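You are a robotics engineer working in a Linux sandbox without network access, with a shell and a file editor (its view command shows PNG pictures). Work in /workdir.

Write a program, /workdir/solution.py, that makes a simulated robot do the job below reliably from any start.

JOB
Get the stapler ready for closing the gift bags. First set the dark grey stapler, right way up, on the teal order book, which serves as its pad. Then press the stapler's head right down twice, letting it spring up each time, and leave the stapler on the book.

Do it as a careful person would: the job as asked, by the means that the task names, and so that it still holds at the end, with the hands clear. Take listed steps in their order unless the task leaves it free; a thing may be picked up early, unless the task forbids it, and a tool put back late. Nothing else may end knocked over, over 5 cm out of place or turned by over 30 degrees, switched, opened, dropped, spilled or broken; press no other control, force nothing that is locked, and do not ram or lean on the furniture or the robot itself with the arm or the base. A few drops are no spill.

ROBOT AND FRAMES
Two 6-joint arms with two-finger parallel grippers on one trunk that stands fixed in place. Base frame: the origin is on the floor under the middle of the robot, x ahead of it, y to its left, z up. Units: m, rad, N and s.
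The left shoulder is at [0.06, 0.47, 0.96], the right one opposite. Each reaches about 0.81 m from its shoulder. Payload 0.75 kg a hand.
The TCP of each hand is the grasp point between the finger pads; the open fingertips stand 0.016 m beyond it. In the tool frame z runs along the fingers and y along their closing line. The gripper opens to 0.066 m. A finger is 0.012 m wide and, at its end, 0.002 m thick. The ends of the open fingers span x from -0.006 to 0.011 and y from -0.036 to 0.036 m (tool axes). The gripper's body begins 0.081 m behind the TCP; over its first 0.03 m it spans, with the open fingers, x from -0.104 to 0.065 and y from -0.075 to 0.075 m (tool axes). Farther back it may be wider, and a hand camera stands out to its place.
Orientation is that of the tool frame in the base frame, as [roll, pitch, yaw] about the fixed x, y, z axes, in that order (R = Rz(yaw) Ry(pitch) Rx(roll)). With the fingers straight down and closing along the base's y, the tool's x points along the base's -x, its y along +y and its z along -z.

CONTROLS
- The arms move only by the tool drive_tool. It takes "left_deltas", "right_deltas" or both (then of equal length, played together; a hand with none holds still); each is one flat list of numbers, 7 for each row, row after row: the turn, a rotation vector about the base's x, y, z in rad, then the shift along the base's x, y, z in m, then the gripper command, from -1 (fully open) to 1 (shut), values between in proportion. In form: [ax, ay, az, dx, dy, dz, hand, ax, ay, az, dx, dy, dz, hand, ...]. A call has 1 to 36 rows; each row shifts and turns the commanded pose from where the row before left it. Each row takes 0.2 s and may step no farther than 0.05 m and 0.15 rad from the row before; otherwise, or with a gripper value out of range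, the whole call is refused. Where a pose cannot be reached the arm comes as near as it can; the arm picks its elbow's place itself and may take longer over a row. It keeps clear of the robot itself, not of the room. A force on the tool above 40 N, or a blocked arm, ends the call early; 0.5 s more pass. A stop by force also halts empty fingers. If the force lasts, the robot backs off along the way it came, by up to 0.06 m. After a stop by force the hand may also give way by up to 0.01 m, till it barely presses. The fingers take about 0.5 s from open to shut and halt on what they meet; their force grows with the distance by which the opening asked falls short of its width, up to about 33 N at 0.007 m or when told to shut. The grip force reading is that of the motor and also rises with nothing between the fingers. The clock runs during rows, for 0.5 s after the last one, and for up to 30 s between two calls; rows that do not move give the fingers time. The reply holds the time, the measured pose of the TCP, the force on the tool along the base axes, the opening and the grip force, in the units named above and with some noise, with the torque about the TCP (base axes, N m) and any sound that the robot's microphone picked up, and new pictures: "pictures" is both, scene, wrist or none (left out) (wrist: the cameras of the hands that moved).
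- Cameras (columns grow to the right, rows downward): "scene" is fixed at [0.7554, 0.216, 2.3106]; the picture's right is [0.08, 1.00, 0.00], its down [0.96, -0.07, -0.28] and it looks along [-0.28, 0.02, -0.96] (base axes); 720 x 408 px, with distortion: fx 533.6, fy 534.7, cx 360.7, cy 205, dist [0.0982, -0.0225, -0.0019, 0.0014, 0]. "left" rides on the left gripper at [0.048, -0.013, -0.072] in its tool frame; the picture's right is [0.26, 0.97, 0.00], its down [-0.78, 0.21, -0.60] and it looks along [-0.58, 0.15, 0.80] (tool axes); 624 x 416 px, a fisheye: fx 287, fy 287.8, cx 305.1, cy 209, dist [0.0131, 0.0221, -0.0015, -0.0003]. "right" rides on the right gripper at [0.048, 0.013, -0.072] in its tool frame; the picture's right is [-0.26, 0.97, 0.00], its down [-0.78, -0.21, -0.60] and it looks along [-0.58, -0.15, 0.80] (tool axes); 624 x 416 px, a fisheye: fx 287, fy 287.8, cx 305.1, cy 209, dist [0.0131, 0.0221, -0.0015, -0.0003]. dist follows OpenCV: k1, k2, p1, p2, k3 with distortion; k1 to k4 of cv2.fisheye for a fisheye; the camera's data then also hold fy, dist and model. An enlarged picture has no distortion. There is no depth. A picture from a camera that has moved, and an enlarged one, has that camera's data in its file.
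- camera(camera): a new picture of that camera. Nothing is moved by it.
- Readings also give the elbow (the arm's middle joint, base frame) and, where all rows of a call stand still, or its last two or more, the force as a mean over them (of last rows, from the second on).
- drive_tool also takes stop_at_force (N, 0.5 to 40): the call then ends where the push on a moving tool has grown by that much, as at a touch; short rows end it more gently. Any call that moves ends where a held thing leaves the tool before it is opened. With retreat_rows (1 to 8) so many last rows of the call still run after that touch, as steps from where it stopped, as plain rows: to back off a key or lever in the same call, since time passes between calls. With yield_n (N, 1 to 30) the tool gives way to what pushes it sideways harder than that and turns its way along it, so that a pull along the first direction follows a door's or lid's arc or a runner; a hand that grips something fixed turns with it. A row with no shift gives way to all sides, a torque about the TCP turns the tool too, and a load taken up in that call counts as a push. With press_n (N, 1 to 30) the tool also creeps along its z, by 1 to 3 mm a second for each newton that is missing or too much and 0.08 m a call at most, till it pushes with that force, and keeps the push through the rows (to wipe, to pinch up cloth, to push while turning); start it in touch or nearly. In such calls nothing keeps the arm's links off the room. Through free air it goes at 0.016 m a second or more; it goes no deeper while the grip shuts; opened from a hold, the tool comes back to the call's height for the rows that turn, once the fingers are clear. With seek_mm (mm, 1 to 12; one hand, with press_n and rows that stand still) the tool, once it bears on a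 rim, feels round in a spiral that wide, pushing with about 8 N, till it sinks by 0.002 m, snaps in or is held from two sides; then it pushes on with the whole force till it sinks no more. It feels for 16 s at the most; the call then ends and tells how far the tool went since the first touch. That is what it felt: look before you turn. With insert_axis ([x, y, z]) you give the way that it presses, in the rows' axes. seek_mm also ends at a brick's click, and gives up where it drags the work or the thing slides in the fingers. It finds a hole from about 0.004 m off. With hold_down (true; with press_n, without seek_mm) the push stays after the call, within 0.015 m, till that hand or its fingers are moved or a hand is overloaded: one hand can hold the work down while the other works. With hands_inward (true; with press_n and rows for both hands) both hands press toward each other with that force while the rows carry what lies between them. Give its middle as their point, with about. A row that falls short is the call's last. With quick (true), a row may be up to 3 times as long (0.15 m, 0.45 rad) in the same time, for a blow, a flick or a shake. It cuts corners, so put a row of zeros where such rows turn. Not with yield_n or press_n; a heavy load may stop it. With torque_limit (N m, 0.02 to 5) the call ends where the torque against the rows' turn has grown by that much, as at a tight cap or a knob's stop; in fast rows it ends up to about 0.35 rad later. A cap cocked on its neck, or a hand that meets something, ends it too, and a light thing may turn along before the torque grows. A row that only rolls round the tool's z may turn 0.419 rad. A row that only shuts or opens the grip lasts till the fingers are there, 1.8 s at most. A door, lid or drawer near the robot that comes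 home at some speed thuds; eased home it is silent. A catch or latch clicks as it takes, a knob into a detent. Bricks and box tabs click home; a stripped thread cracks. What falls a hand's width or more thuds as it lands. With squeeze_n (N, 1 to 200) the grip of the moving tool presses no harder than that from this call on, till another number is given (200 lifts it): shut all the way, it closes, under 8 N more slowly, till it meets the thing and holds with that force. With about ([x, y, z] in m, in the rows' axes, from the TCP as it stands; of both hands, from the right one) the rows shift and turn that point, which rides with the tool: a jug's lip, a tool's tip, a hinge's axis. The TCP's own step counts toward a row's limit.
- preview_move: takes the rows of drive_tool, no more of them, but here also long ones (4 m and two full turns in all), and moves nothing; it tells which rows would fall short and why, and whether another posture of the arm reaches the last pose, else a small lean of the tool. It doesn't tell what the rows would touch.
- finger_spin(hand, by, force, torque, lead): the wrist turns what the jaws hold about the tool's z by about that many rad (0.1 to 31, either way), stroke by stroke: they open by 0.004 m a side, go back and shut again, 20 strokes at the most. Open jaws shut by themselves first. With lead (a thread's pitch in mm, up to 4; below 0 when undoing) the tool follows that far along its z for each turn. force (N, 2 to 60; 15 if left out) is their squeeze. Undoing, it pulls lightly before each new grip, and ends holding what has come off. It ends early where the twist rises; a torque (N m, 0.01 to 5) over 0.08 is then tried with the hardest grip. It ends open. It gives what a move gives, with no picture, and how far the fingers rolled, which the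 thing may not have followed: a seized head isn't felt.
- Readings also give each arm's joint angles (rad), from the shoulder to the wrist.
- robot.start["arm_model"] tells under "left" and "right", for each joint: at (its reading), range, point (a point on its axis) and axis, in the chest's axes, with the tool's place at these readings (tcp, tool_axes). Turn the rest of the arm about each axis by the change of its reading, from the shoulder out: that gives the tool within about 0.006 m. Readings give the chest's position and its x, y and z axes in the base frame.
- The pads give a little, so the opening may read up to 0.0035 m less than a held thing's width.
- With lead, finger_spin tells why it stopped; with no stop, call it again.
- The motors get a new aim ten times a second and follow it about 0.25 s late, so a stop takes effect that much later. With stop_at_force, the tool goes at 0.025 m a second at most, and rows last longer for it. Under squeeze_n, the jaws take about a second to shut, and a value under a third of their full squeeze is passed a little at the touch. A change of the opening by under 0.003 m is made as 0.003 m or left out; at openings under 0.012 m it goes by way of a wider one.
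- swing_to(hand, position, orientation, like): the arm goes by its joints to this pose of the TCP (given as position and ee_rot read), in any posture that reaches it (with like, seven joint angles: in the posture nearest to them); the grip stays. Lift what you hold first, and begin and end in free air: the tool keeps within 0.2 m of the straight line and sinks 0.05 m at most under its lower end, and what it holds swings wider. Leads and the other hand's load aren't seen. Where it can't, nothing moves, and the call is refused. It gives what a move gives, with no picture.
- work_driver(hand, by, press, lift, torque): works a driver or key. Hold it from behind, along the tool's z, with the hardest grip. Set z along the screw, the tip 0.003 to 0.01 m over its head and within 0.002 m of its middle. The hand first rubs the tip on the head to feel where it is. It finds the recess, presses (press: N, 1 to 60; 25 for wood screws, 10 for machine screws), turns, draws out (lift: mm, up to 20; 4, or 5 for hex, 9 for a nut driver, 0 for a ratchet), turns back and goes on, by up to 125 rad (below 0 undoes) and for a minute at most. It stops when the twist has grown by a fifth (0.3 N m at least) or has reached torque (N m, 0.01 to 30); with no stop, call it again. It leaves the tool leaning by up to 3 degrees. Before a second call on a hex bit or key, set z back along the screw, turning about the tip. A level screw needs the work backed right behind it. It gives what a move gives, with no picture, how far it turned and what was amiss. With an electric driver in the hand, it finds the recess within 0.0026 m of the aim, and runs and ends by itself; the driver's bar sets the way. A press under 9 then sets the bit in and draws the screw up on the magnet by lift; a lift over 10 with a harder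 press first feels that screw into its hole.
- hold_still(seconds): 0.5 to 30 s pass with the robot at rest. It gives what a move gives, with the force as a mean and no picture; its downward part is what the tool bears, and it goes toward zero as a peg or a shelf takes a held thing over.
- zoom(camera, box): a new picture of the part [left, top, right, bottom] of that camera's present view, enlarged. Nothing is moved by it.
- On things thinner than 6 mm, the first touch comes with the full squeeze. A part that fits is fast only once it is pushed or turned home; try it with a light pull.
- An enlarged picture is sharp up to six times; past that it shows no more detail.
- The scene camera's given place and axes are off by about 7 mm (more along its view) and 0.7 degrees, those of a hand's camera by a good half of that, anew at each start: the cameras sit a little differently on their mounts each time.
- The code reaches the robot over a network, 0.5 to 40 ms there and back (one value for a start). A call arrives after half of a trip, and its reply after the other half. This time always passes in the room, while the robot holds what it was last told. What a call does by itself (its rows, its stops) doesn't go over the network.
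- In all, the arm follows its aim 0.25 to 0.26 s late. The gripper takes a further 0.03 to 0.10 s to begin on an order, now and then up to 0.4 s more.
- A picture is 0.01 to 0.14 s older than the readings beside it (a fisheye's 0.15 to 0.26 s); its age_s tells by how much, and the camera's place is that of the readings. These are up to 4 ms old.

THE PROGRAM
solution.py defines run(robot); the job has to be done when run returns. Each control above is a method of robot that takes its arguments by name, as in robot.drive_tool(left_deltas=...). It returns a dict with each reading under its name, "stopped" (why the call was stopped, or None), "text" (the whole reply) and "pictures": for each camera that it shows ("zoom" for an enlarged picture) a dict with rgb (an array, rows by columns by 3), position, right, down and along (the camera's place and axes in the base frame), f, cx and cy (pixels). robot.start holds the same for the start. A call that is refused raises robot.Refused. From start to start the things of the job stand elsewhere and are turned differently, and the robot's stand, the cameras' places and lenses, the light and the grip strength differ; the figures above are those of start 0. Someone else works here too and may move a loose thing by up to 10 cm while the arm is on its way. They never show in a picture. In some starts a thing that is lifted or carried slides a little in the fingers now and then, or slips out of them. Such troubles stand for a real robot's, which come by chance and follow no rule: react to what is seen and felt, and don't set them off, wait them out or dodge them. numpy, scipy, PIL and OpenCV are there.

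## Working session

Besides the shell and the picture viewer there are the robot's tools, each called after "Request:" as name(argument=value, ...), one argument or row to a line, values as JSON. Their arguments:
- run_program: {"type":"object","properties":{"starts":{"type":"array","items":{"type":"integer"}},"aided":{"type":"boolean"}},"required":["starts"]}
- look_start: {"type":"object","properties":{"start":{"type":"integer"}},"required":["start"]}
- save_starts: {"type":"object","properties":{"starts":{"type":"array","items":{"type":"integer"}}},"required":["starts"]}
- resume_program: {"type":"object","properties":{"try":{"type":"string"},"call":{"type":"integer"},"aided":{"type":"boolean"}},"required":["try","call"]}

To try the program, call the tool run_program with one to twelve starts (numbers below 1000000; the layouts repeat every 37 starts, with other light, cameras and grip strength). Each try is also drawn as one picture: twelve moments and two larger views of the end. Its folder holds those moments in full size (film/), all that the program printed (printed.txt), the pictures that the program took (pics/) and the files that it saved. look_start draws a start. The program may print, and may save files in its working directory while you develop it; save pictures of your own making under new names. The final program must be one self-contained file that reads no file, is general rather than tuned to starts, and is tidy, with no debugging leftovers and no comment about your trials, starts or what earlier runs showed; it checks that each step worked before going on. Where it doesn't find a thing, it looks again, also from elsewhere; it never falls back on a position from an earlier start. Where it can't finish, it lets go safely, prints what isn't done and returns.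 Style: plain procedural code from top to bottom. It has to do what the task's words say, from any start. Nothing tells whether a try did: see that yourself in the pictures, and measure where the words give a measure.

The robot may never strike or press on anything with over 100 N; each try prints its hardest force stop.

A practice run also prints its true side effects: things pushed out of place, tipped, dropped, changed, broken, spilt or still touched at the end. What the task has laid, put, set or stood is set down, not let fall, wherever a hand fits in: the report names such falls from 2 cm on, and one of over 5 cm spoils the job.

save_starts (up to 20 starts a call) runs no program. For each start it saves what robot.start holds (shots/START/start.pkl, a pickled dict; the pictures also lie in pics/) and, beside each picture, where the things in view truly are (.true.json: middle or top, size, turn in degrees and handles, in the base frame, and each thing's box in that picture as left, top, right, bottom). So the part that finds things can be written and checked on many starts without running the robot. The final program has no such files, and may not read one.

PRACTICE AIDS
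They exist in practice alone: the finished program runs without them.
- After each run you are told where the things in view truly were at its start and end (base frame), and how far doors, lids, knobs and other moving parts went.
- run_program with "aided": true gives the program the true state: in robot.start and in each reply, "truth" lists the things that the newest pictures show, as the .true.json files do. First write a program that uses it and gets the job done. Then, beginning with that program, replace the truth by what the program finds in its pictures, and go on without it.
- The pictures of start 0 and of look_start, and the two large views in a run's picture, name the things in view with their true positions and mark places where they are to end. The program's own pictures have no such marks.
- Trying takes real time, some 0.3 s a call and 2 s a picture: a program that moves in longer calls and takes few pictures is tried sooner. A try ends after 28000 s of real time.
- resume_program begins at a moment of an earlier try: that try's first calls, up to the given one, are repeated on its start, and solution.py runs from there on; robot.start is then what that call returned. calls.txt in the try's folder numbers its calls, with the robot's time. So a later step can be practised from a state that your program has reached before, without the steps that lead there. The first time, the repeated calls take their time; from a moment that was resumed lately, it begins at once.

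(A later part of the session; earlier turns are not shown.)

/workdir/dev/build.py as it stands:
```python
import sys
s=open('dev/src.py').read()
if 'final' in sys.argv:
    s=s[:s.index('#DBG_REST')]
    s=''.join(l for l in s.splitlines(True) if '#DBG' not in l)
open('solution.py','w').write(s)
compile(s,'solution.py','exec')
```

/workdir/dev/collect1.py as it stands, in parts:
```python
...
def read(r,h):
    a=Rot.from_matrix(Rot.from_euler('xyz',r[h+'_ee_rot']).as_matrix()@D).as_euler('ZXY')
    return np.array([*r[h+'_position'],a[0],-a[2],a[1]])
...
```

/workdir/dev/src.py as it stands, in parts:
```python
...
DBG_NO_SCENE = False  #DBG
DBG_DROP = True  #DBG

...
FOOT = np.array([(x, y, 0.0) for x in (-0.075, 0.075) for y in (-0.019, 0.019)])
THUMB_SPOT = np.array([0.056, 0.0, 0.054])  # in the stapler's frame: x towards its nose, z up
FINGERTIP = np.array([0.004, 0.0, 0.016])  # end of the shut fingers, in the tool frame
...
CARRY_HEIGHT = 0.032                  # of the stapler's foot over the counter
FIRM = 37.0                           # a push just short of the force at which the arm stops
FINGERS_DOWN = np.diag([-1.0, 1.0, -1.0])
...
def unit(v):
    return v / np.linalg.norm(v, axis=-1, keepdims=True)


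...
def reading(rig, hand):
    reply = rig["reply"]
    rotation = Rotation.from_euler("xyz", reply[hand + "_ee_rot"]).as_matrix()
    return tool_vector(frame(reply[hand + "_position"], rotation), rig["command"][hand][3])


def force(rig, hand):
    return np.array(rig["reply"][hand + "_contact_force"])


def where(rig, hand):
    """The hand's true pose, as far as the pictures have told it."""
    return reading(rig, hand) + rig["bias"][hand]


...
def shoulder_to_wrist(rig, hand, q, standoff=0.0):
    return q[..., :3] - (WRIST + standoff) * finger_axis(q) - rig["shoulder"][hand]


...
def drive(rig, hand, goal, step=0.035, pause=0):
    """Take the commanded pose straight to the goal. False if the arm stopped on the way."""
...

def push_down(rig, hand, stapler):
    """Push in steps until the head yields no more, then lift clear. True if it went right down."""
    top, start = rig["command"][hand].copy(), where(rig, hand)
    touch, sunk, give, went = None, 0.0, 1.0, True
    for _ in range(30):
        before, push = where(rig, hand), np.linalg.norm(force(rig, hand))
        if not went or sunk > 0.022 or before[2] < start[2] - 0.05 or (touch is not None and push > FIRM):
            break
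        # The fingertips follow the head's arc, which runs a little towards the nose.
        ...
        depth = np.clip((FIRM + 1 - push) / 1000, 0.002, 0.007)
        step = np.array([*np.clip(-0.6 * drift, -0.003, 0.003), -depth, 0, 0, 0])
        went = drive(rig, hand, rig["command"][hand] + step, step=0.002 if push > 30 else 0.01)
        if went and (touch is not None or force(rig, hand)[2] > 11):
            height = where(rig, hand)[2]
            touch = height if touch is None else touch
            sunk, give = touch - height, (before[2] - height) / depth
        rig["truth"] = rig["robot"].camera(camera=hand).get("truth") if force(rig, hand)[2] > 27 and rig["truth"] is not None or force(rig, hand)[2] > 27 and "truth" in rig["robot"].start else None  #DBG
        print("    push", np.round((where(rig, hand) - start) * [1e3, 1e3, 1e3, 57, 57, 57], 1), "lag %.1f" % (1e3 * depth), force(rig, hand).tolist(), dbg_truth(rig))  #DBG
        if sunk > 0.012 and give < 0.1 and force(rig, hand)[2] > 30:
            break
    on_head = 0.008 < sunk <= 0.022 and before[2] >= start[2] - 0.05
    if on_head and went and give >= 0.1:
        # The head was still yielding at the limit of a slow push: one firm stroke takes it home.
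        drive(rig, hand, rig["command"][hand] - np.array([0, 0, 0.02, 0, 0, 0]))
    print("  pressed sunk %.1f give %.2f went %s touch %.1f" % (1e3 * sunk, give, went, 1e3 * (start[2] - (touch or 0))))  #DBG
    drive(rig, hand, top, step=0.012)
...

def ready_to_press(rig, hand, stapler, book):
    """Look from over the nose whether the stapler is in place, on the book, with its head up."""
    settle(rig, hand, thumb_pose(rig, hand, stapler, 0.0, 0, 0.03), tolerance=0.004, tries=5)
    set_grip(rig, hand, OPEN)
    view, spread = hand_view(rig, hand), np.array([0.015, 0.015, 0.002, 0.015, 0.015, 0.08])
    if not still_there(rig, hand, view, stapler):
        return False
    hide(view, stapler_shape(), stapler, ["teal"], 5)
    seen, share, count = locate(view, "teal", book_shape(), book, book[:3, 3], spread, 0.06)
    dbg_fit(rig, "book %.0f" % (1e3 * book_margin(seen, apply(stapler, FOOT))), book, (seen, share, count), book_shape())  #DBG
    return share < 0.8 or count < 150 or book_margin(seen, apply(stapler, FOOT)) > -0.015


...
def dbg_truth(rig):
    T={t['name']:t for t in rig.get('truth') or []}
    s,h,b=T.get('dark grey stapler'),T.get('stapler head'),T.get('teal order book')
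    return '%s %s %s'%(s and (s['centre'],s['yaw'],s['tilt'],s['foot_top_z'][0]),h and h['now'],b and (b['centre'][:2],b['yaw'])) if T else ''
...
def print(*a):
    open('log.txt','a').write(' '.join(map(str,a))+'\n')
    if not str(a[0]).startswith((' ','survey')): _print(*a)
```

Request:
run_program(
  starts=[41,45,47,60,64,72],
  aided=true,
)

```text
start 41: the program ran to its end; ended at 107 s after 110 calls; force stops 0; side effects: none; picture: runs/015_start41/film.png
truly, at the start (base frame, m): dark grey stapler middle [0.326, 0.177, 0.937], turned -180.0 degrees; teal order book middle [0.375, 0.005, 0.924], turned 90.0 degrees; stapler head middle [0.326, 0.181, 0.952], turned to -0.0 degrees (shut 0.0, open 8.0)
truly, at the end (base frame, m): dark grey stapler middle [0.377, 0.008, 0.946], turned -89.0 degrees; teal order book middle [0.375, 0.005, 0.924], turned 90.0 degrees; stapler head middle [0.373, 0.008, 0.961], turned to -0.0 degrees (shut 0.0, open 8.0); wrapping paper sheet middle [0.575, 0.612, 0.921], its own corners [[0.325, 0.914, 0.92], [0.346, 0.294, 0.92], [0.825, 0.31, 0.92], [0.805, 0.93, 0.921]], 100% lying open; wrapping paper sheet middle [0.585, 0.644, 0.921], its own corners [[0.333, 0.945, 0.92], [0.357, 0.326, 0.925], [0.836, 0.344, 0.92], [0.813, 0.963, 0.921]], 100% lying open; wrapping paper sheet middle [0.556, 0.713, 0.92], its own corners [[0.354, 0.999, 0.92], [0.283, 0.494, 0.923], [0.758, 0.427, 0.92], [0.829, 0.932, 0.92]], 100% lying open; folded wrapping sheet middle [0.573, 0.76, 0.923], its own corners [[0.332, 0.788, 0.922], [0.33, 0.843, 0.921], [0.81, 0.857, 0.922], [0.812, 0.801, 0.922]], 47% lying open; wrapping paper sheet middle [0.609, 0.708, 0.92], its own corners [[0.422, 1.046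, 0.923], [0.322, 0.449, 0.92], [0.796, 0.37, 0.92], [0.895, 0.967, 0.92]], 100% lying open
truly, parts that move: stapler head turns from 0 (shut) to 8 (open) degrees: -0 at the start, -0 to 8 on the way, -0 at the end
Done: the stapler stands on the book and its head was pressed twice.

start 45: the program ran to its end; ended at 130 s after 134 calls; force stops 0; side effects: none; picture: runs/015_start45/film.png
truly, at the start (base frame, m): dark grey stapler middle [0.438, 0.215, 0.937], turned -171.0 degrees; teal order book middle [0.458, 0.043, 0.924], turned 85.0 degrees; stapler head middle [0.437, 0.219, 0.952], turned to -0.0 degrees (shut 0.0, open 8.0)
truly, at the end (base frame, m): dark grey stapler middle [0.455, 0.05, 0.946], turned -95.0 degrees; teal order book middle [0.458, 0.043, 0.924], turned 85.0 degrees; stapler head middle [0.451, 0.051, 0.961], turned to -0.0 degrees (shut 0.0, open 8.0); wrapping paper sheet middle [0.625, 0.612, 0.921], its own corners [[0.375, 0.914, 0.92], [0.396, 0.294, 0.92], [0.875, 0.31, 0.92], [0.855, 0.93, 0.921]], 100% lying open; wrapping paper sheet middle [0.635, 0.644, 0.921], its own corners [[0.383, 0.945, 0.92], [0.407, 0.326, 0.925], [0.886, 0.344, 0.92], [0.863, 0.963, 0.921]], 100% lying open; wrapping paper sheet middle [0.606, 0.713, 0.92], its own corners [[0.404, 0.999, 0.92], [0.333, 0.494, 0.923], [0.808, 0.427, 0.92], [0.879, 0.932, 0.92]], 100% lying open
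truly, parts that move: stapler head turns from 0 (shut) to 8 (open) degrees: -0 at the start, -0 to 8 on the way, -0 at the end
The stapler slipped from the fingers; looking for it.
Done: the stapler stands on the book and its head was pressed twice.

start 47: the program ran to its end; ended at 154 s after 164 calls; force stops 0; side effects: none; picture: runs/015_start47/film.png
truly, at the start (base frame, m): dark grey stapler middle [0.513, 0.186, 0.937], turned 70.0 degrees; teal order book middle [0.478, -0.061, 0.924], turned -26.0 degrees; stapler head middle [0.517, 0.185, 0.952], turned to -0.0 degrees (shut 0.0, open 8.0); toy car middle [0.63, -0.12, 0.951], turned -70.0 degrees; pack of cards middle [0.64, 0.0, 0.929], turned -98.0 degrees; wrapping paper sheet middle [0.625, 0.612, 0.921], its own corners [[0.375, 0.914, 0.92], [0.396, 0.294, 0.92], [0.875, 0.31, 0.92], [0.855, 0.93, 0.921]], 100% lying open
truly, at the end (base frame, m): dark grey stapler middle [0.472, -0.065, 0.946], turned -25.0 degrees; teal order book middle [0.478, -0.061, 0.924], turned -26.0 degrees; stapler head middle [0.471, -0.069, 0.961], turned to -0.0 degrees (shut 0.0, open 8.0); wrapping paper sheet middle [0.625, 0.612, 0.921], its own corners [[0.375, 0.914, 0.92], [0.396, 0.294, 0.92], [0.875, 0.31, 0.92], [0.855, 0.93, 0.921]], 100% lying open; wrapping paper sheet middle [0.635, 0.644, 0.921], its own corners [[0.383, 0.945, 0.92], [0.407, 0.326, 0.925], [0.887, 0.344, 0.92], [0.863, 0.963, 0.921]], 100% lying open
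truly, parts that move: stapler head turns from 0 (shut) to 8 (open) degrees: -0 at the start, -0 to 8 on the way, -0 at the end; top counter unit drawer slides from 0 (shut) to 455 (open) mm: 0 at the start, 0 to 0 on the way, 0 at the end
Done: the stapler stands on the book and its head was pressed twice.

start 60: the program ran to its end; ended at 112 s after 112 calls; force stops 0; side effects: none; picture: runs/015_start60/film.png
truly, at the start (base frame, m): dark grey stapler middle [0.449, -0.008, 0.937], turned 85.0 degrees; teal order book middle [0.352, -0.133, 0.924], turned -67.0 degrees; stapler head middle [0.453, -0.008, 0.952], turned to -0.0 degrees (shut 0.0, open 8.0); toy car middle [0.58, -0.17, 0.951], turned -70.0 degrees; pack of cards middle [0.59, -0.05, 0.929], turned -98.0 degrees
truly, at the end (base frame, m): dark grey stapler middle [0.35, -0.128, 0.946], turned 108.0 degrees; teal order book middle [0.352, -0.133, 0.924], turned -67.0 degrees; stapler head middle [0.354, -0.127, 0.961], turned to -0.0 degrees (shut 0.0, open 8.0); wrapping paper sheet middle [0.575, 0.562, 0.921], its own corners [[0.325, 0.864, 0.92], [0.346, 0.244, 0.92], [0.825, 0.26, 0.92], [0.805, 0.88, 0.921]], 100% lying open; wrapping paper sheet middle [0.556, 0.663, 0.92], its own corners [[0.354, 0.949, 0.92], [0.283, 0.444, 0.923], [0.758, 0.377, 0.92], [0.83, 0.882, 0.92]], 100% lying open; wrapping paper sheet middle [0.585, 0.594, 0.921], its own corners [[0.333, 0.895, 0.92], [0.357, 0.276, 0.925], [0.837, 0.294, 0.92], [0.813, 0.913, 0.921]], 100% lying open; folded wrapping sheet middle [0.573, 0.71, 0.923], its own corners [[0.332, 0.738, 0.922], [0.33, 0.793, 0.921], [0.81, 0.807, 0.922], [0.812, 0.751, 0.922]], 47% lying open; wrapping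 paper sheet middle [0.609, 0.658, 0.92], its own corners [[0.422, 0.996, 0.923], [0.322, 0.399, 0.92], [0.796, 0.32, 0.92], [0.896, 0.917, 0.92]], 100% lying open
truly, parts that move: stapler head turns from 0 (shut) to 8 (open) degrees: -0 at the start, -0 to 8 on the way, -0 at the end
Done: the stapler stands on the book and its head was pressed twice.

start 64: the program ran to its end; ended at 116 s after 111 calls; force stops 0; side effects: none; picture: runs/015_start64/film.png
truly, at the start (base frame, m): dark grey stapler middle [0.487, -0.045, 0.937], turned -161.0 degrees; teal order book middle [0.419, -0.203, 0.924], turned 88.0 degrees; stapler head middle [0.486, -0.041, 0.952], turned to -0.0 degrees (shut 0.0, open 8.0); toy car middle [0.63, -0.27, 0.951], turned -70.0 degrees; pack of cards middle [0.64, -0.15, 0.929], turned -98.0 degrees
truly, at the end (base frame, m): dark grey stapler middle [0.411, -0.198, 0.946], turned 88.0 degrees; teal order book middle [0.419, -0.203, 0.924], turned 88.0 degrees; stapler head middle [0.415, -0.198, 0.961], turned to -0.0 degrees (shut 0.0, open 8.0); wrapping paper sheet middle [0.606, 0.563, 0.92], its own corners [[0.404, 0.849, 0.92], [0.333, 0.344, 0.923], [0.808, 0.277, 0.92], [0.879, 0.782, 0.92]], 100% lying open; wrapping paper sheet middle [0.625, 0.462, 0.921], its own corners [[0.375, 0.764, 0.92], [0.396, 0.144, 0.92], [0.875, 0.16, 0.92], [0.855, 0.78, 0.921]], 100% lying open; folded wrapping sheet middle [0.623, 0.61, 0.923], its own corners [[0.382, 0.638, 0.922], [0.38, 0.693, 0.921], [0.86, 0.707, 0.922], [0.862, 0.651, 0.922]], 47% lying open; wrapping paper sheet middle [0.635, 0.494, 0.921], its own corners [[0.383, 0.795, 0.92], [0.407, 0.176, 0.925], [0.886, 0.194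, 0.92], [0.863, 0.813, 0.921]], 100% lying open; wrapping paper sheet middle [0.659, 0.558, 0.92], its own corners [[0.472, 0.896, 0.923], [0.372, 0.299, 0.92], [0.846, 0.22, 0.92], [0.946, 0.817, 0.92]], 100% lying open
truly, parts that move: stapler head turns from 0 (shut) to 8 (open) degrees: -0 at the start, -0 to 8 on the way, -0 at the end; top counter unit drawer slides from 0 (shut) to 455 (open) mm: 0 at the start, 0 to 0 on the way, 0 at the end
Done: the stapler stands on the book and its head was pressed twice.

start 72: the program ran to its end; ended at 127 s after 129 calls; force stops 2, the hardest at 43 N; side effects: none; picture: runs/015_start72/film.png
truly, at the start (base frame, m): dark grey stapler middle [0.343, 0.141, 0.937], turned 19.0 degrees; teal order book middle [0.415, -0.082, 0.924], turned 21.0 degrees; stapler head middle [0.344, 0.137, 0.952], turned to -0.0 degrees (shut 0.0, open 8.0); toy car middle [0.58, -0.12, 0.951], turned -70.0 degrees; pack of cards middle [0.59, 0.0, 0.929], turned -98.0 degrees
truly, at the end (base frame, m): dark grey stapler middle [0.408, -0.08, 0.946], turned 19.0 degrees; teal order book middle [0.415, -0.082, 0.924], turned 21.0 degrees; stapler head middle [0.41, -0.084, 0.961], turned to -0.0 degrees (shut 0.0, open 8.0); wrapping paper sheet middle [0.575, 0.612, 0.921], its own corners [[0.325, 0.914, 0.92], [0.346, 0.294, 0.92], [0.825, 0.31, 0.92], [0.805, 0.93, 0.921]], 100% lying open; wrapping paper sheet middle [0.585, 0.644, 0.921], its own corners [[0.333, 0.945, 0.92], [0.357, 0.326, 0.925], [0.836, 0.344, 0.92], [0.813, 0.963, 0.921]], 100% lying open; wrapping paper sheet middle [0.556, 0.713, 0.92], its own corners [[0.354, 0.999, 0.92], [0.283, 0.494, 0.923], [0.758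, 0.427, 0.92], [0.829, 0.932, 0.92]], 100% lying open; wrapping paper sheet middle [0.609, 0.708, 0.92], its own corners [[0.422, 1.046, 0.923], [0.322, 0.449, 0.92], [0.796, 0.37, 0.92], [0.895, 0.967, 0.92]], 100% lying open
truly, parts that move: stapler head turns from 0 (shut) to 8 (open) degrees: -0 at the start, -0 to 7.2 on the way, -0 at the end
The stapler could not be taken where it had been seen; looking again.
Done: the stapler stands on the book and its head was pressed twice.
```

```bash
cd /workdir && python3 dev/sm.py runs/015_* | cut -c1-1200; grep -A16 "press pose" runs/015_start72/log.txt | cut -c1-175; tail -32 runs/015_start72/moves.txt | head -16
```

```text
== 015_start41
   v002 scene grey -0,1,2,-3,2,-0 sh0.75 n172   | M-198.5 | G[-90. 21. 1.] 0.389 | !! drop w 0.0281 | pl[('0', '0.929')]0.0283 | M17.7 | P 14.0 give 0.07 touch 16.3 ang 8.0 | P 13.5 give 0.00 touch 17.9 ang 8.0 | M19.3
== 015_start45
   M-197.1 | G[-82. 21. 1.] 0.445 | !! 21.5 ['stopped in row 1 (left hand): the held thing left the tool; the commanded pose is now the measured one'] stopped in row 1 (left hand): the | The stapler slipped from the fin |   slipped ([0.44, 0.214, 0.937], -171.0, 0, 0.92) -0.0 ([0.458, 0.043], 85.0) 0.0 | M-196.2 | G[-82. 21. 0.] 0.448 | !! drop w 0.0282 | v017 held 3,5,-9,-3,0,-1 sh0.52 n52  ('1', '0.929') | pl[('0', '0.929')]0.0282 | M19.4 | P 13.8 give -0.05 touch 19.2 ang 8.0 | P 15.3 give 0.00 touch 19.6 ang 8.0 | M15.1
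== 015_start47
   M-169.9 | G[-20. 10. 0.] 0.541 | pl[('0', '0.92')]0.0283 | M-137.1 | G[90. 27. -0.] 0.551 | !! drop w 0.0283 | v020 held -4,2,10,3,3,-0 sh0.41 n45  ('0', '0.929') | pl[('0', '0.929')]0.0283 | M16.0 | P 14.3 give 0.00 touch 15.2 ang 8.0 | P 13.6 give 0.00 touch 16.8 ang 8.0 | M13.2
== 015_start60
   v002 scene grey 20,2,-11,0,1,5 sh0.69 n141   | M-119.3 | v007 again -3,0,-0,0,-0,-0 sh0.73 n110   | G[-5. 35. -1.] 0.568 | v008 held -2,-1,2,-3,7,-4 sh0.42 n41  ('0', '0.946') | !! drop w 0.0281 | v009 held 4,6,-4,6,4,0 sh0.44 n38  ('0', '0.929') | pl[('0', '0.929')]0.0281 | v012 scene grey 2,-6,22,4,0,1 sh0.74 n163   | M18.2 | P 15.6 give 0.03 touch 11.9 ang 8.0 | P 14.4 give 0.00 touch 16.7 ang 8.0 | v019 scene grey 5,-3,23,4,0,-2 sh0.77 n169   | M18.8
== 015_start64
   M-185.3 | G[109. 31. -6.] 0.583 | v008 held 3,-1,-3,3,-3,2 sh0.76 n99  ('1', '0.949') | !! drop w 0.0289 | v009 held 2,-2,-6,3,1,-1 sh0.69 n89  ('1', '0.929') | pl[('0', '0.929')]0.0287 | M11.7 | v015 again 0,-2,13,4,3,0 sh0.96 n185   | P 13.5 give 0.05 touch 23.6 ang 8.0 | P 16.0 give 0.03 touch 26.9 ang 8.0 | v019 scene grey 4,5,-12,0,-0,-2 sh0.74 n182   | M10.4
== 015_start72
   v002 scene grey 5,0,9,-3,-0,-1 sh0.74 n154   | M-212.6 | v005 again -8,6,-9,0,1,2 sh0.12 n23   | The stapler could not be taken w | v007 scene grey 3,4,10,-3,-0,1 sh0.69 n148   | M-160.2 | G[-79. 35. 0.] 0.445 | !! drop w 0.0281 | v014 held 0,-6,-5,0,0,-0 sh0.42 n32  ('0', '0.929') | pl[('0', '0.929')]0.0281 | M16.4 | !! 89.7 [ F | P 11.9 give 0.35 touch 17.8 ang 7.0 | !! 111.7  F | P 14.5 give 0.34 touch 9.7 ang 7.2 | M18.4
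  press pose right [110.   7.  -8.] 0.5498396976214837
    push [-0.5 -2.4 -9.1  0.1 -0.1  0.5] lag 7.0 [4.7, 4.7, 7.7] 
    push [  0.7  -1.2 -14.5   0.   -0.1   0.3] lag 7.0 [3.0, 3.4, 9.6] 
    push [  2.   -0.9 -17.8  -0.    0.1   0. ] lag 7.0 [13.1, 9.0, 19.5] 
    push [  2.2  -1.2 -20.5  -0.2   0.2  -0.6] lag 7.0 [13.5, 10.1, 20.8] 
    push [  2.3  -1.5 -22.2  -0.2   0.3  -1.1] lag 7.0 [12.1, 9.0, 24.8] 
    push [  2.6  -1.9 -24.5  -0.2   0.4  -1.6] lag 7.0 [12.4, 6.0, 28.1] ([0.411, -0.076, 0.946], 20.0, 0, 0.929) 4.7 ([0.415, -0.082], 21.0)
    push [  2.8  -2.  -27.6  -0.2   0.5  -2.3] lag 6.7 [14.8, 6.9, 31.0] ([0.411, -0.075, 0.946], 20.0, 0, 0.929) 6.0 ([0.415, -0.082], 21.0)
    push [  2.9  -1.8 -29.   -0.3   0.8  -2.7] lag 3.0 [14.8, 8.7, 32.2] ([0.411, -0.075, 0.946], 20.0, 0, 0.929) 6.7 ([0.415, -0.082], 21.0)
    push [  2.7  -1.9 -29.7  -0.4   0.9  -2.9] lag 2.0 [16.8, 9.8, 32.3] ([0.411, -0.075, 0.946], 20.0, 0, 0.929) 7.0 ([0.415, -0.082], 21.0)
  !! 89.7 ['stopped in row 1 (right hand): the force on the tool passed its limit at 43 N (the readings are from after the stop); the commanded pose is now the measured one'] 
  pressed sunk 11.9 give 0.35 went True touch 17.8
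  v021 again        0.8  -2.6   0.3  -0.1   0.1  -0.6 sh 1.00 n 202  
  v021 book 14     -2.6  -3.0   0.6  -0.3  -0.6  -0.3 sh 0.92 n 259  
  press pose right [110.   5.  -7.] 0.5477082148108933
    push [ 1.3  1.2 -2.1 -0.   0.2 -0.4] lag 7.0 [2.1, 1.4, 6.8] 
    push [ 1.2  0.6 -9.7 -0.   0.1 -0.3] lag 7.0 [11.4, 9.7, 16.1] 
    push [  1.4   0.  -12.9  -0.1   0.2  -0.9] lag 7.0 [13.6, 10.2, 19.6] 
    push [  1.6  -0.4 -14.9  -0.2   0.5  -1.7] lag 7.0 [14.5, 11.6, 21.6] 
    push [  1.7  -1.2 -16.8  -0.2   0.6  -2.2] lag 7.0 [12.5, 9.4, 24.7] 
    push [  1.7  -1.6 -19.5  -0.3   0.8  -2.7] lag 7.0 [11.6, 8.0, 28.2] ([0.409, -0.079, 0.946], 19.0, 0, 0.929) 5.0 ([0.415, -0.082], 21.0)
    push [  1.9  -2.2 -22.4  -0.3   0.9  -3.1] lag 6.5 [12.9, 8.3, 31.3] ([0.409, -0.079, 0.946], 19.0, 0, 0.929) 6.2 ([0.415, -0.082], 21.0)
    push [  2.1  -2.2 -23.4  -0.3   0.9  -3.2] lag 3.1 [11.8, 7.9, 32.7] ([0.409, -0.079, 0.946], 19.0, 0, 0.929) 6.9 ([0.415, -0.082], 21.0)
    push [  1.9  -2.5 -24.2  -0.4   1.1  -3.7] lag 2.3 [14.7, 8.5, 34.4] ([0.409, -0.079, 0.946], 19.0, 0, 0.929) 7.2 ([0.415, -0.082], 21.0)
  !! 111.7 ['stopped in row 1 (right hand): the force on the tool passed its limit at 41 N (the readings are from after the stop); the commanded pose is now the measured one']
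  pressed sunk 14.5 give 0.34 went True touch 9.7
  v022 again        1.4   0.4  -0.0   0.1   0.0  -0.5 sh 1.00 n 203  
  v022 book 14     -2.2  -6.2   0.6  -0.8  -0.6   0.1 sh 0.95 n 289  
  v024 scene grey   3.6   3.6   3.9  -1.4   2.5  -1.5 sh 0.79 n 179  
  v024 scene grey  -6.3  -6.6  15.9  -0.7   0.3  -1.2 sh 1.00 n 243  
  v025 scene teal   5.6   3.4  18.2  -0.7  -0.5   1.5 sh 0.99 n 390  
88.8 right cmd [ 0.424 -0.126  0.953  1.924  0.071 -0.076] err [ 9.4 -5.5 33.  -0.6  1.2 -1.8] F [16.8, 9.8, 32.3] w 0.0 str 0.527
89.7 right cmd [ 0.424 -0.126  0.933  1.924  0.071 -0.076] err [10.9 -2.6 64.3 -0.8  2.2 -4.5] F [-5.6, -4.3, 4.3] w 0.0091 str 0.525
91.0 right cmd [ 0.432 -0.13   1.007  1.924  0.071 -0.076] err [-1.3 -2.8 -5.4 -0.  -0.4  1.2] F [-17.4, -14.7, -5.4] w 0.0 str 0.542
92.2 right cmd [ 0.432 -0.13   1.032  1.924  0.071 -0.076] err [ -2.3  -4.1 -10.   -0.1  -0.7   1.7] F [-18.5, -17.4, -9.5] w 0.0 str 0.552
92.9 right cmd [ 0.433 -0.127  1.039  1.924  0.086 -0.118] err [ -0.2  -2.3 -16.4  -0.1  -1.3   2.8] F [8.4, 6.9, 4.9] w 0.0 str 0.553
93.6 right cmd [ 0.431 -0.129  1.045  1.924  0.097 -0.137] err [  1.    0.1 -26.1   0.2  -1.4   3.5] F [20.8, 19.8, 7.3] w 0.0 str 0.549
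94.4 right cmd [ 0.43  -0.132  1.055  1.918  0.1   -0.148] err [  0.9   1.1 -28.5   0.3  -1.3   3.7] F [9.7, 8.2, -3.0] w 0.0 str 0.549
96.7 right cmd [ 0.43  -0.132  1.055  1.918  0.1   -0.148] err [  0.5   1.2 -28.    0.3  -1.3   3.8] F [-8.6, -8.4, -5.7] w 0.0657 str 0.550
99.8 right cmd [ 0.43  -0.132  1.055  1.918  0.1   -0.148] err [  0.5   1.9 -27.9   0.3  -1.1   3.7] F [6.8, 6.2, 4.9] w 0.0 str 0.550
100.7 right cmd [ 0.428 -0.135  1.043  1.907  0.066 -0.113] err [  2.2  -0.2 -17.3   0.2  -0.9   2.1] F [13.3, 10.4, 3.7] w 0.0 str 0.549
101.6 right cmd [ 0.426 -0.133  1.032  1.909  0.062 -0.089] err [ 0.7 -2.9 -8.8  0.2 -0.7  1.5] F [7.2, 6.3, 6.4] w 0.0 str 0.548
102.3 right cmd [ 0.428 -0.13   1.024  1.91   0.059 -0.079] err [-0.3 -4.4 -4.9  0.1 -0.6  1.1] F [0.7, 1.1, 5.5] w 0.0 str 0.548
103.0 right cmd [ 0.429 -0.128  1.02   1.911  0.057 -0.072] err [-1.7 -4.1 -9.5  0.1 -0.9  1.6] F [-18.4, -17.6, -9.2] w 0.0 str 0.548
103.8 right cmd [ 0.429 -0.128  1.013  1.911  0.057 -0.072] err [-0.4 -2.9 -4.6  0.1 -0.6  1.2] F [2.1, 1.4, 6.8] w 0.0 str 0.547
104.5 right cmd [ 0.428 -0.129  1.006  1.911  0.057 -0.072] err [ 0.3 -2.8 -5.2  0.1 -0.7  1.3] F [11.4, 9.7, 16.1] w 0.0 str 0.544
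105.2 right cmd [ 0.427 -0.129  0.999  1.911  0.057 -0.072] err [ 1.2 -3.  -1.4  0.  -0.7  0.7] F [13.6, 10.2, 19.6] w 0.0 str 0.540
```

```bash
cd /workdir && cat > dev/need.py <<'E'
import glob,re,sys,numpy as np
for f in sorted(sum([glob.glob(p+'/log.txt') for p in sys.argv[1:]],[])):
    cur=[];out=[]
    for l in open(f):
        m=re.match(r'\s+push .*\[(\S+), (\S+), (\S+)\] \(\[.*?\], \S+, \S+, \S+\) (\S+)',l)
        if m: cur.append([float(x) for x in m.groups()])
        elif l.startswith('  press pose'): st=float(l.split()[-1])
        elif l.startswith('  pressed') and cur:
            c=np.array(cur); b=c[c[:,3]<7.95]; 
            need=(b[-1,2]+(8-b[-1,3])*2.4) if len(b) else np.nan
            out.append('need %.0f (last Fz %.0f lat %.0f ang %.1f str %.2f)'%(need,c[-1,2],np.hypot(*c[-1,:2]),c[-1,3],st)); cur=[]
    if out: print(f[5:-8],' '.join(out))
E
python3 dev/need.py 'runs/01[1-5]*'
```

```text
012_start42 need 33 (last Fz 32 lat 20 ang 8.0 str 0.55) need 32 (last Fz 33 lat 19 ang 8.0 str 0.55)
012_start43 need 29 (last Fz 30 lat 21 ang 8.0 str 0.55) need 29 (last Fz 31 lat 21 ang 8.0 str 0.55)
012_start52 need 31 (last Fz 34 lat 14 ang 8.0 str 0.55) need 31 (last Fz 34 lat 17 ang 8.0 str 0.55)
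012_start54 need nan (last Fz 32 lat 14 ang 8.0 str 0.55) need nan (last Fz 31 lat 12 ang 8.0 str 0.55)
012_start58 need 34 (last Fz 36 lat 15 ang 8.0 str 0.54) need 33 (last Fz 36 lat 10 ang 8.0 str 0.55)
012_start66 need 29 (last Fz 33 lat 15 ang 8.0 str 0.55) need 30 (last Fz 31 lat 22 ang 8.0 str 0.55)
012_start68 need 30 (last Fz 34 lat 10 ang 8.0 str 0.55) need 31 (last Fz 33 lat 14 ang 8.0 str 0.55)
012_start69 need nan (last Fz 36 lat 8 ang 8.0 str 0.49) need nan (last Fz 39 lat 9 ang 8.0 str 0.49)
013_start39 need 29 (last Fz 33 lat 18 ang 8.0 str 0.55) need 29 (last Fz 34 lat 15 ang 8.0 str 0.54)
014_start40 need 30 (last Fz 36 lat 14 ang 8.0 str 0.55) need 31 (last Fz 34 lat 15 ang 8.0 str 0.55)
014_start44 need 32 (last Fz 33 lat 18 ang 8.0 str 0.55) need 34 (last Fz 34 lat 19 ang 8.0 str 0.55)
015_start41 need 32 (last Fz 33 lat 19 ang 8.0 str 0.55) need 32 (last Fz 34 lat 17 ang 8.0 str 0.55)
015_start45 need 32 (last Fz 35 lat 18 ang 8.0 str 0.55) need 32 (last Fz 31 lat 19 ang 8.0 str 0.55)
015_start47 need nan (last Fz 35 lat 13 ang 8.0 str 0.55) need 30 (last Fz 34 lat 14 ang 8.0 str 0.55)
015_start60 need nan (last Fz 37 lat 9 ang 8.0 str 0.55) need 29 (last Fz 35 lat 10 ang 8.0 str 0.54)
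015_start64 need nan (last Fz 34 lat 17 ang 8.0 str 0.55) need nan (last Fz 37 lat 11 ang 8.0 str 0.54)
015_start72 need 35 (last Fz 32 lat 19 ang 7.0 str 0.55) need 36 (last Fz 34 lat 17 ang 7.2 str 0.55)
```

```bash
cd /workdir && cp dev/src.py dev/src_v3.py && python3 - <<'E'
s=open('dev/src.py').read()
s=s.replace('DBG_DROP = True','DBG_DROP = False')
s=s.replace('THUMB_SPOT = np.array([0.056, 0.0, 0.054])','THUMB_SPOT = np.array([0.058, 0.0, 0.054])')
old=s[s.index('def push_down('):s.index('def ready_to_press(')]
new='''def firm_step(rig, hand):
    """A step that adds downward push from the shoulder and sheds the elbow's friction from the force."""
    push, along = force(rig, hand), unit(shoulder_to_wrist(rig, hand, reading(rig, hand)))
    outward = unit(along[:2])
    down = np.array([*outward * along[2], -np.hypot(*along[:2])])
    relief = np.clip((push[:2] @ outward - 3) * 0.0001, -0.001, 0.0015)
    depth = np.clip((FIRM + 1 - np.linalg.norm(push)) * 0.001 + 2 * relief, 0.002, 0.006)
    return depth * down + relief * along


def push_down(rig, hand, stapler):
    """Push in steps until the head yields no more, then lift clear. True if it went right down."""
    top, start = rig["command"][hand].copy(), where(rig, hand)
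    touch, sunk, give, went = None, 0.0, 1.0, True
    for _ in range(30):
        before, push = where(rig, hand), force(rig, hand)
        if not went or sunk > 0.022 or before[2] < start[2] - 0.05 or push[2] > FIRM:
            break
        if push[2] > 27:
            step, pace = firm_step(rig, hand), 0.002
        else:
            # The fingertips follow the head's arc, which runs a little towards the nose.
            drift = before[:2] - start[:2] - 0.22 * sunk * stapler[:2, 0]
            step, pace = np.array([*np.clip(-0.6 * drift, -0.003, 0.003), -0.007]), 0.01
        went = drive(rig, hand, rig["command"][hand] + [*step, 0, 0, 0], step=pace)
        if went and (touch is not None or force(rig, hand)[2] > 11):
            height = where(rig, hand)[2]
            touch = height if touch is None else touch
            sunk, give = touch - height, (height - before[2]) / step[2]
        rig["truth"] = rig["robot"].camera(camera=hand).get("truth") if force(rig, hand)[2] > 27 and rig["truth"] is not None or force(rig, hand)[2] > 27 and "truth" in rig["robot"].start else None  #DBG
        print("    push", np.round((where(rig, hand) - start) * [1e3, 1e3, 1e3, 57, 57, 57], 1), "step", np.round(1e3 * step, 1), force(rig, hand).tolist(), dbg_truth(rig))  #DBG
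        if sunk > 0.012 and give < 0.1 and force(rig, hand)[2] > 33:
            break
    on_head = 0.008 < sunk <= 0.022 and before[2] >= start[2] - 0.05
    if on_head and went and give >= 0.1:
        # The head was still yielding at the limit of a slow push: one firm stroke takes it home.
        drive(rig, hand, rig["command"][hand] - np.array([0, 0, 0.02, 0, 0, 0]))
    print("  pressed sunk %.1f give %.2f went %s touch %.1f" % (1e3 * sunk, give, went, 1e3 * (start[2] - (touch or 0))))  #DBG
    drive(rig, hand, top, step=0.012)
    drive(rig, hand, top + np.array([0, 0, 0.025, 0, 0, 0]), step=0.012)
    return on_head and (went or sunk > 0.012)


'''
s=s.replace(old,new)
s=s.replace('FIRM = 37.0 ','FIRM = 37.5 ')
open('dev/src.py','w').write(s)
E
python3 dev/build.py
cat > dev/pp.py <<'E'
import glob,re,sys,numpy as np
for r in sys.argv[1:]:
    print('==',r)
    for l in open(r+'/log.txt'):
        m=re.match(r'\s+push \[(.*?)\] step \[(.*?)\] \[(\S+), (\S+), (\S+)\] (?:\(\[.*?\], \S+, \S+, \S+\) (\S+))?',l)
        if m:
            p=[float(x) for x in m.group(1).split()]; st=[float(x) for x in m.group(2).split()]; F=[float(m.group(i)) for i in (3,4,5)]
            if F[2]>24: print('  [%.1f %.1f %.1f s%.1f F%.0f/%.0f a%s]'%(*p[:3],-st[2],F[2],np.hypot(*F[:2]),m.group(6) or ''),end='')
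        elif l.startswith('  press pose'): print(l.strip()[11:50],end='')
        elif l.startswith('  !!'): print(' STOP',end='')
        elif l.startswith('  pressed'): print(l.rstrip()[9:])
E
```

```text
(no output)
```

Request:
run_program(
  starts=[72,58,69],
  aided=true,
)

```text
start 72: the program ran to its end; ended at 132 s after 138 calls; force stops 1, the hardest at 40 N; side effects: none; picture: runs/016_start72/film.png
truly, at the start (base frame, m): dark grey stapler middle [0.343, 0.141, 0.937], turned 19.0 degrees; teal order book middle [0.415, -0.082, 0.924], turned 21.0 degrees; stapler head middle [0.344, 0.137, 0.952], turned to -0.0 degrees (shut 0.0, open 8.0); toy car middle [0.58, -0.12, 0.951], turned -70.0 degrees; pack of cards middle [0.59, 0.0, 0.929], turned -98.0 degrees
truly, at the end (base frame, m): dark grey stapler middle [0.414, -0.076, 0.946], turned 18.0 degrees; teal order book middle [0.415, -0.082, 0.924], turned 21.0 degrees; stapler head middle [0.416, -0.079, 0.961], turned to -0.0 degrees (shut 0.0, open 8.0); wrapping paper sheet middle [0.575, 0.612, 0.921], its own corners [[0.325, 0.914, 0.92], [0.346, 0.294, 0.92], [0.825, 0.31, 0.92], [0.805, 0.93, 0.921]], 100% lying open; wrapping paper sheet middle [0.585, 0.644, 0.921], its own corners [[0.333, 0.945, 0.92], [0.357, 0.326, 0.925], [0.836, 0.344, 0.92], [0.813, 0.963, 0.921]], 100% lying open; wrapping paper sheet middle [0.556, 0.713, 0.92], its own corners [[0.354, 0.999, 0.92], [0.283, 0.494, 0.923], [0.758, 0.427, 0.92], [0.829, 0.932, 0.92]], 100% lying open; wrapping paper sheet middle [0.609, 0.708, 0.92], its own corners [[0.422, 1.046, 0.923], [0.322, 0.449, 0.92], [0.796, 0.37, 0.92], [0.895, 0.967, 0.92]], 100% lying open
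truly, parts that move: stapler head turns from 0 (shut) to 8 (open) degrees: -0 at the start, -0 to 7.6 on the way, -0 at the end
The stapler could not be taken where it had been seen; looking again.
Done: the stapler stands on the book and its head was pressed twice.

start 58: the program ran to its end; ended at 160 s after 170 calls; force stops 0; side effects: none; picture: runs/016_start58/film.png
truly, at the start (base frame, m): dark grey stapler middle [0.566, 0.024, 0.937], turned -155.0 degrees; teal order book middle [0.419, -0.192, 0.924], turned -21.0 degrees; stapler head middle [0.564, 0.027, 0.952], turned to -0.0 degrees (shut 0.0, open 8.0); toy car middle [0.63, -0.27, 0.951], turned -70.0 degrees; pack of cards middle [0.64, -0.15, 0.929], turned -98.0 degrees
truly, at the end (base frame, m): dark grey stapler middle [0.426, -0.189, 0.946], turned 160.0 degrees; teal order book middle [0.419, -0.192, 0.924], turned -21.0 degrees; stapler head middle [0.427, -0.186, 0.961], turned to -0.0 degrees (shut 0.0, open 8.0); wrapping paper sheet middle [0.606, 0.563, 0.92], its own corners [[0.404, 0.849, 0.92], [0.333, 0.344, 0.923], [0.808, 0.277, 0.92], [0.879, 0.782, 0.92]], 100% lying open; wrapping paper sheet middle [0.625, 0.462, 0.921], its own corners [[0.375, 0.764, 0.92], [0.396, 0.144, 0.92], [0.875, 0.16, 0.92], [0.855, 0.78, 0.921]], 100% lying open; folded wrapping sheet middle [0.623, 0.61, 0.923], its own corners [[0.382, 0.638, 0.922], [0.38, 0.693, 0.921], [0.86, 0.707, 0.922], [0.862, 0.651, 0.922]], 47% lying open; wrapping paper sheet middle [0.635, 0.494, 0.921], its own corners [[0.383, 0.795, 0.92], [0.407, 0.176, 0.925], [0.886, 0.194, 0.92], [0.863, 0.813, 0.921]], 100% lying open; wrapping paper sheet middle [0.659, 0.558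, 0.92], its own corners [[0.472, 0.896, 0.923], [0.372, 0.299, 0.92], [0.846, 0.22, 0.92], [0.946, 0.817, 0.92]], 100% lying open
truly, parts that move: stapler head turns from 0 (shut) to 8 (open) degrees: -0 at the start, -0 to 8 on the way, -0 at the end
Done: the stapler stands on the book and its head was pressed twice.

start 69: the program ran to its end; ended at 172 s after 171 calls; force stops 0; side effects: none; picture: runs/016_start69/film.png
truly, at the start (base frame, m): dark grey stapler middle [0.535, -0.041, 0.937], turned 36.0 degrees; teal order book middle [0.39, -0.271, 0.924], turned 61.0 degrees; stapler head middle [0.537, -0.044, 0.952], turned to -0.0 degrees (shut 0.0, open 8.0); wrapping paper sheet middle [0.556, 0.513, 0.92], its own corners [[0.354, 0.799, 0.92], [0.283, 0.294, 0.923], [0.758, 0.227, 0.92], [0.829, 0.732, 0.92]], 100% lying open; wrapping paper sheet middle [0.575, 0.412, 0.921], its own corners [[0.325, 0.714, 0.92], [0.346, 0.094, 0.92], [0.825, 0.11, 0.92], [0.805, 0.73, 0.921]], 100% lying open; wrapping paper sheet middle [0.585, 0.444, 0.921], its own corners [[0.333, 0.745, 0.92], [0.357, 0.126, 0.925], [0.836, 0.144, 0.92], [0.813, 0.763, 0.921]], 100% lying open; folded wrapping sheet middle [0.573, 0.56, 0.923], its own corners [[0.332, 0.588, 0.922], [0.33, 0.643, 0.921], [0.81, 0.657, 0.922], [0.812, 0.601, 0.922]], 47% lying open; wrapping paper sheet middle [0.609, 0.508, 0.92], its own corners [[0.422, 0.846, 0.923], [0.322, 0.249, 0.92], [0.796, 0.17, 0.92], [0.896, 0.767, 0.92]], 100% lying open; pack of cards middle [0.59, -0.2, 0.929], turned -98.0 degrees; toy car middle [0.58, -0.32, 0.951], turned -70.0 degrees
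truly, at the end (base frame, m): dark grey stapler middle [0.388, -0.267, 0.946], turned 60.0 degrees; teal order book middle [0.39, -0.271, 0.924], turned 61.0 degrees; stapler head middle [0.392, -0.269, 0.961], turned to -0.0 degrees (shut 0.0, open 8.0); wrapping paper sheet middle [0.556, 0.513, 0.92], its own corners [[0.354, 0.799, 0.92], [0.283, 0.294, 0.923], [0.758, 0.227, 0.92], [0.829, 0.732, 0.92]], 100% lying open; folded wrapping sheet middle [0.573, 0.56, 0.923], its own corners [[0.332, 0.588, 0.922], [0.33, 0.643, 0.921], [0.81, 0.657, 0.922], [0.812, 0.601, 0.922]], 47% lying open; wrapping paper sheet middle [0.575, 0.412, 0.921], its own corners [[0.325, 0.714, 0.92], [0.346, 0.094, 0.92], [0.825, 0.11, 0.92], [0.805, 0.73, 0.921]], 100% lying open; wrapping paper sheet middle [0.585, 0.444, 0.921], its own corners [[0.333, 0.745, 0.92], [0.357, 0.126, 0.925], [0.836, 0.144, 0.92], [0.813, 0.763, 0.921]], 100% lying open; wrapping paper sheet middle [0.609, 0.508, 0.92], its own corners [[0.422, 0.846, 0.923], [0.322, 0.249, 0.92], [0.796, 0.17, 0.92], [0.896, 0.767, 0.92]], 100% lying open; toy car middle [0.58, -0.32, 0.951], turned -70.0 degrees
truly, parts that move: stapler head turns from 0 (shut) to 8 (open) degrees: -0 at the start, -0 to 8 on the way, -0 at the end
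Done: the stapler stands on the book and its head was pressed twice.
```

```bash
cd /workdir && python3 dev/pp.py runs/016_*; python3 dev/sm.py runs/016_* | cut -c1-900
```

```text
== runs/016_start58
right [-97.  -0.   0.] 0.53166959881342  [1.3 1.8 -29.8 s7.0 F26/12 a]  [1.7 2.2 -32.9 s7.0 F29/12 a5.9]  [1.8 2.3 -33.1 s5.0 F25/9 a]  [2.6 2.8 -35.9 s7.0 F33/3 a7.4]  [3.5 3.8 -36.0 s4.6 F32/10 a7.4]  [5.0 4.9 -35.9 s3.7 F32/12 a7.4]  [5.7 5.4 -37.0 s2.3 F37/4 a8.0]  [6.2 5.8 -37.1 s2.1 F40/3 a8.0] sunk 16.5 give 0.05 went True touch 20.6
right [-97.  -0.  -0.] 0.53749536943964  [0.9 1.4 -28.7 s7.0 F24/12 a]  [1.4 1.9 -31.4 s7.0 F29/13 a5.7]  [1.5 2.1 -31.6 s5.0 F28/6 a5.9]  [2.5 2.7 -33.2 s5.8 F25/17 a]  [4.5 4.4 -35.0 s7.0 F34/4 a7.5]  [5.2 5.0 -36.2 s3.0 F34/6 a8.0]  [5.8 5.4 -36.3 s2.2 F40/2 a8.0] sunk 14.7 give 0.05 went True touch 21.6
== runs/016_start69
right [151.  -0.  -0.] 0.48282679658805  [3.5 -0.8 -28.0 s7.0 F25/11 a]  [3.8 -0.9 -31.2 s7.0 F30/13 a7.9]  [4.2 -0.8 -31.6 s4.8 F31/2 a8.0]  [5.1 -0.3 -31.6 s5.5 F36/8 a8.0] sunk 15.0 give -0.00 went True touch 16.6
right [150.  -0.  -0.] 0.48741493114068  [2.4 -1.2 -30.9 s7.0 F26/10 a]  [2.8 -1.6 -34.4 s7.0 F31/9 a8.0]  [4.2 -0.8 -34.6 s5.0 F32/4 a8.0]  [5.8 0.4 -34.7 s4.6 F38/3 a8.0] sunk 13.6 give 0.02 went True touch 21.1
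== runs/016_start72
right [110.   5.  -8.] 0.54856807948459  [2.2 -1.6 -21.0 s7.0 F26/18 a]  [2.2 -1.8 -23.8 s7.0 F27/17 a]  [2.5 -2.0 -26.7 s7.0 F31/17 a6.5]  [2.8 -1.5 -26.8 s4.5 F28/5 a6.5]  [4.0 0.5 -26.4 s5.7 F31/7 a6.4]  [5.5 2.2 -26.6 s5.0 F32/6 a6.4]  [6.2 3.0 -27.9 s3.8 F36/4 a7.0]  [6.7 3.9 -28.4 s2.1 F36/6 a7.2]  [7.1 4.1 -29.2 s2.2 F37/4 a7.6] STOP sunk 14.6 give 0.37 went False touch 14.6
right [110.   7.  -7.] 0.55134467857161  [1.6 -1.3 -22.4 s7.0 F26/13 a]  [1.8 -1.6 -24.9 s7.0 F29/15 a5.3]  [2.9 -0.9 -25.1 s4.9 F27/1 a]  [4.0 -0.3 -28.3 s7.0 F34/10 a6.8]  [4.7 0.6 -28.4 s4.0 F29/6 a6.9]  [6.6 2.6 -28.4 s5.8 F33/5 a6.8]  [7.7 3.5 -28.7 s3.6 F35/4 a6.9] sunk 15.0 give 0.08 went True touch 13.7
== 016_start58
   M-227.4 | G[-66. 41. 0.] 0.571 | v008 held -0,-1,-1,0,-1,-1 sh0.75 n81  ('1', '0.947') | v009 held 1,0,-2,1,-1,0 sh0.73 n84  ('1', '0.949') | pl[('1', '0.92')]0.0283 | M-171.3 | G[90. 28. 0.] 0.538 | pl[('1', '0.929')]0.0283 | M17.0 | v024 first 7,10,2,1,-8,-1 sh0.97 n152 0.95  | P 16.5 give 0.05 touch 20.6 ang 8.0 | P 14.7 give 0.05 touch 21.6 ang 8.0 | M15.2
== 016_start69
   M-269.1 | v007 again 2,-0,0,0,0,-0 sh0.72 n110   | G[-54. 41. 0.] 0.577 | v008 held 1,0,-1,-0,-2,0 sh0.63 n67  ('0', '0.95') | v009 held 1,0,-0,0,0,0 sh0.53 n57  ('0', '0.952') | pl[('0', '0.92')]0.0281 | v012 scene grey 4,5,-17,4,-3,3 sh0.71 n155   | M-123.5 | G[-46. -0. 0.] 0.518 | pl[('1', '0.929')]0.0281 | v022 scene grey 4,6,-6,4,-2,-1 sh0.74 n165   | M15.6 | v027 scene grey 4,6,-6,4,-2,-1 sh0.74 n165   | M15.6 | v029 first 3,-29,-6,-1,-6,1 sh0.98 n196 0.99  | P 15.0 give -0.00 touch 16.6 ang 8.0 | P 13.6 give 0.02 touch 21.1 ang 8.0 | v034 scene grey 1,8,-6,4,-2,-1 sh0.74 n164   | M16.3
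== 016_start72
   v002 scene grey 5,0,9,-3,-0,-1 sh0.74 n154   | M-212.6 | v005 again -9,8,-9,0,2,1 sh0.17 n33   | The stapler could not be taken w | v007 scene grey 2,2,8,-3,-0,-6 sh0.71 n153   | M-185.4 | G[-76. 34. 1.] 0.410 | pl[('0', '0.929')]0.0281 | M17.4 | !! 91.6 [ F | P 14.6 give 0.37 went False touch 14.6 ang 7.6 | P 15.0 give 0.08 touch 13.7 ang 6.9 | M16.3
```

```bash
cd /workdir && cp dev/src_v3.py dev/src.py && python3 - <<'E'
s=open('dev/src.py').read()
s=s.replace('DBG_DROP = True','DBG_DROP = False')
s=s.replace('''"lag %.1f" % (1e3 * depth)''','''"step", np.round(1e3 * step[:3], 1)''')
s=s.replace('''        drive(rig, hand, rig["command"][hand] - np.array([0, 0, 0.02, 0, 0, 0]))
''','''        dbg_firm(rig, hand)  #DBG
        drive(rig, hand, rig["command"][hand] - np.array([0, 0, 0.02, 0, 0, 0]))
        print("  firm", dbg_truth(rig))  #DBG
''')
s+='''def dbg_firm(rig,hand):
    robot=rig['robot']; n=rig['n']
    a=robot.camera(camera=hand); pickle.dump(a,open('firm%d_a.pkl'%n,'wb'))
    class Once:
        Refused=robot.Refused
        def drive_tool(self,**k):
            rig['robot']=robot; k['pictures']='both'; r=robot.drive_tool(**k); rig['truth']=r.get('truth')
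            pickle.dump(r,open('firm%d_b.pkl'%n,'wb')); return r
    rig['robot']=Once()
'''
open('dev/src.py','w').write(s)
E
python3 dev/build.py
```

```text
(no output)
```

Request:
run_program(
  starts=[72],
  aided=true,
)

```text
start 72: the program ran to its end; ended at 113 s after 117 calls; force stops 2, the hardest at 43 N; side effects: none; picture: runs/017_start72/film.png
truly, at the start (base frame, m): dark grey stapler middle [0.343, 0.141, 0.937], turned 19.0 degrees; teal order book middle [0.415, -0.082, 0.924], turned 21.0 degrees; stapler head middle [0.344, 0.137, 0.952], turned to -0.0 degrees (shut 0.0, open 8.0); toy car middle [0.58, -0.12, 0.951], turned -70.0 degrees; pack of cards middle [0.59, 0.0, 0.929], turned -98.0 degrees
truly, at the end (base frame, m): dark grey stapler middle [0.415, -0.077, 0.946], turned 18.0 degrees; teal order book middle [0.415, -0.082, 0.924], turned 21.0 degrees; stapler head middle [0.416, -0.081, 0.961], turned to -0.0 degrees (shut 0.0, open 8.0); wrapping paper sheet middle [0.575, 0.612, 0.921], its own corners [[0.325, 0.914, 0.92], [0.346, 0.294, 0.92], [0.825, 0.31, 0.92], [0.805, 0.93, 0.921]], 100% lying open; wrapping paper sheet middle [0.585, 0.644, 0.921], its own corners [[0.333, 0.945, 0.92], [0.357, 0.326, 0.925], [0.836, 0.344, 0.92], [0.813, 0.963, 0.921]], 100% lying open; wrapping paper sheet middle [0.556, 0.713, 0.92], its own corners [[0.354, 0.999, 0.92], [0.283, 0.494, 0.923], [0.758, 0.427, 0.92], [0.829, 0.932, 0.92]], 100% lying open; wrapping paper sheet middle [0.609, 0.708, 0.92], its own corners [[0.422, 1.046, 0.923], [0.322, 0.449, 0.92], [0.796, 0.37, 0.92], [0.895, 0.967, 0.92]], 100% lying open
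truly, parts that move: stapler head turns from 0 (shut) to 8 (open) degrees: -0 at the start, -0 to 7.4 on the way, -0 at the end
Done: the stapler stands on the book and its head was pressed twice.
```

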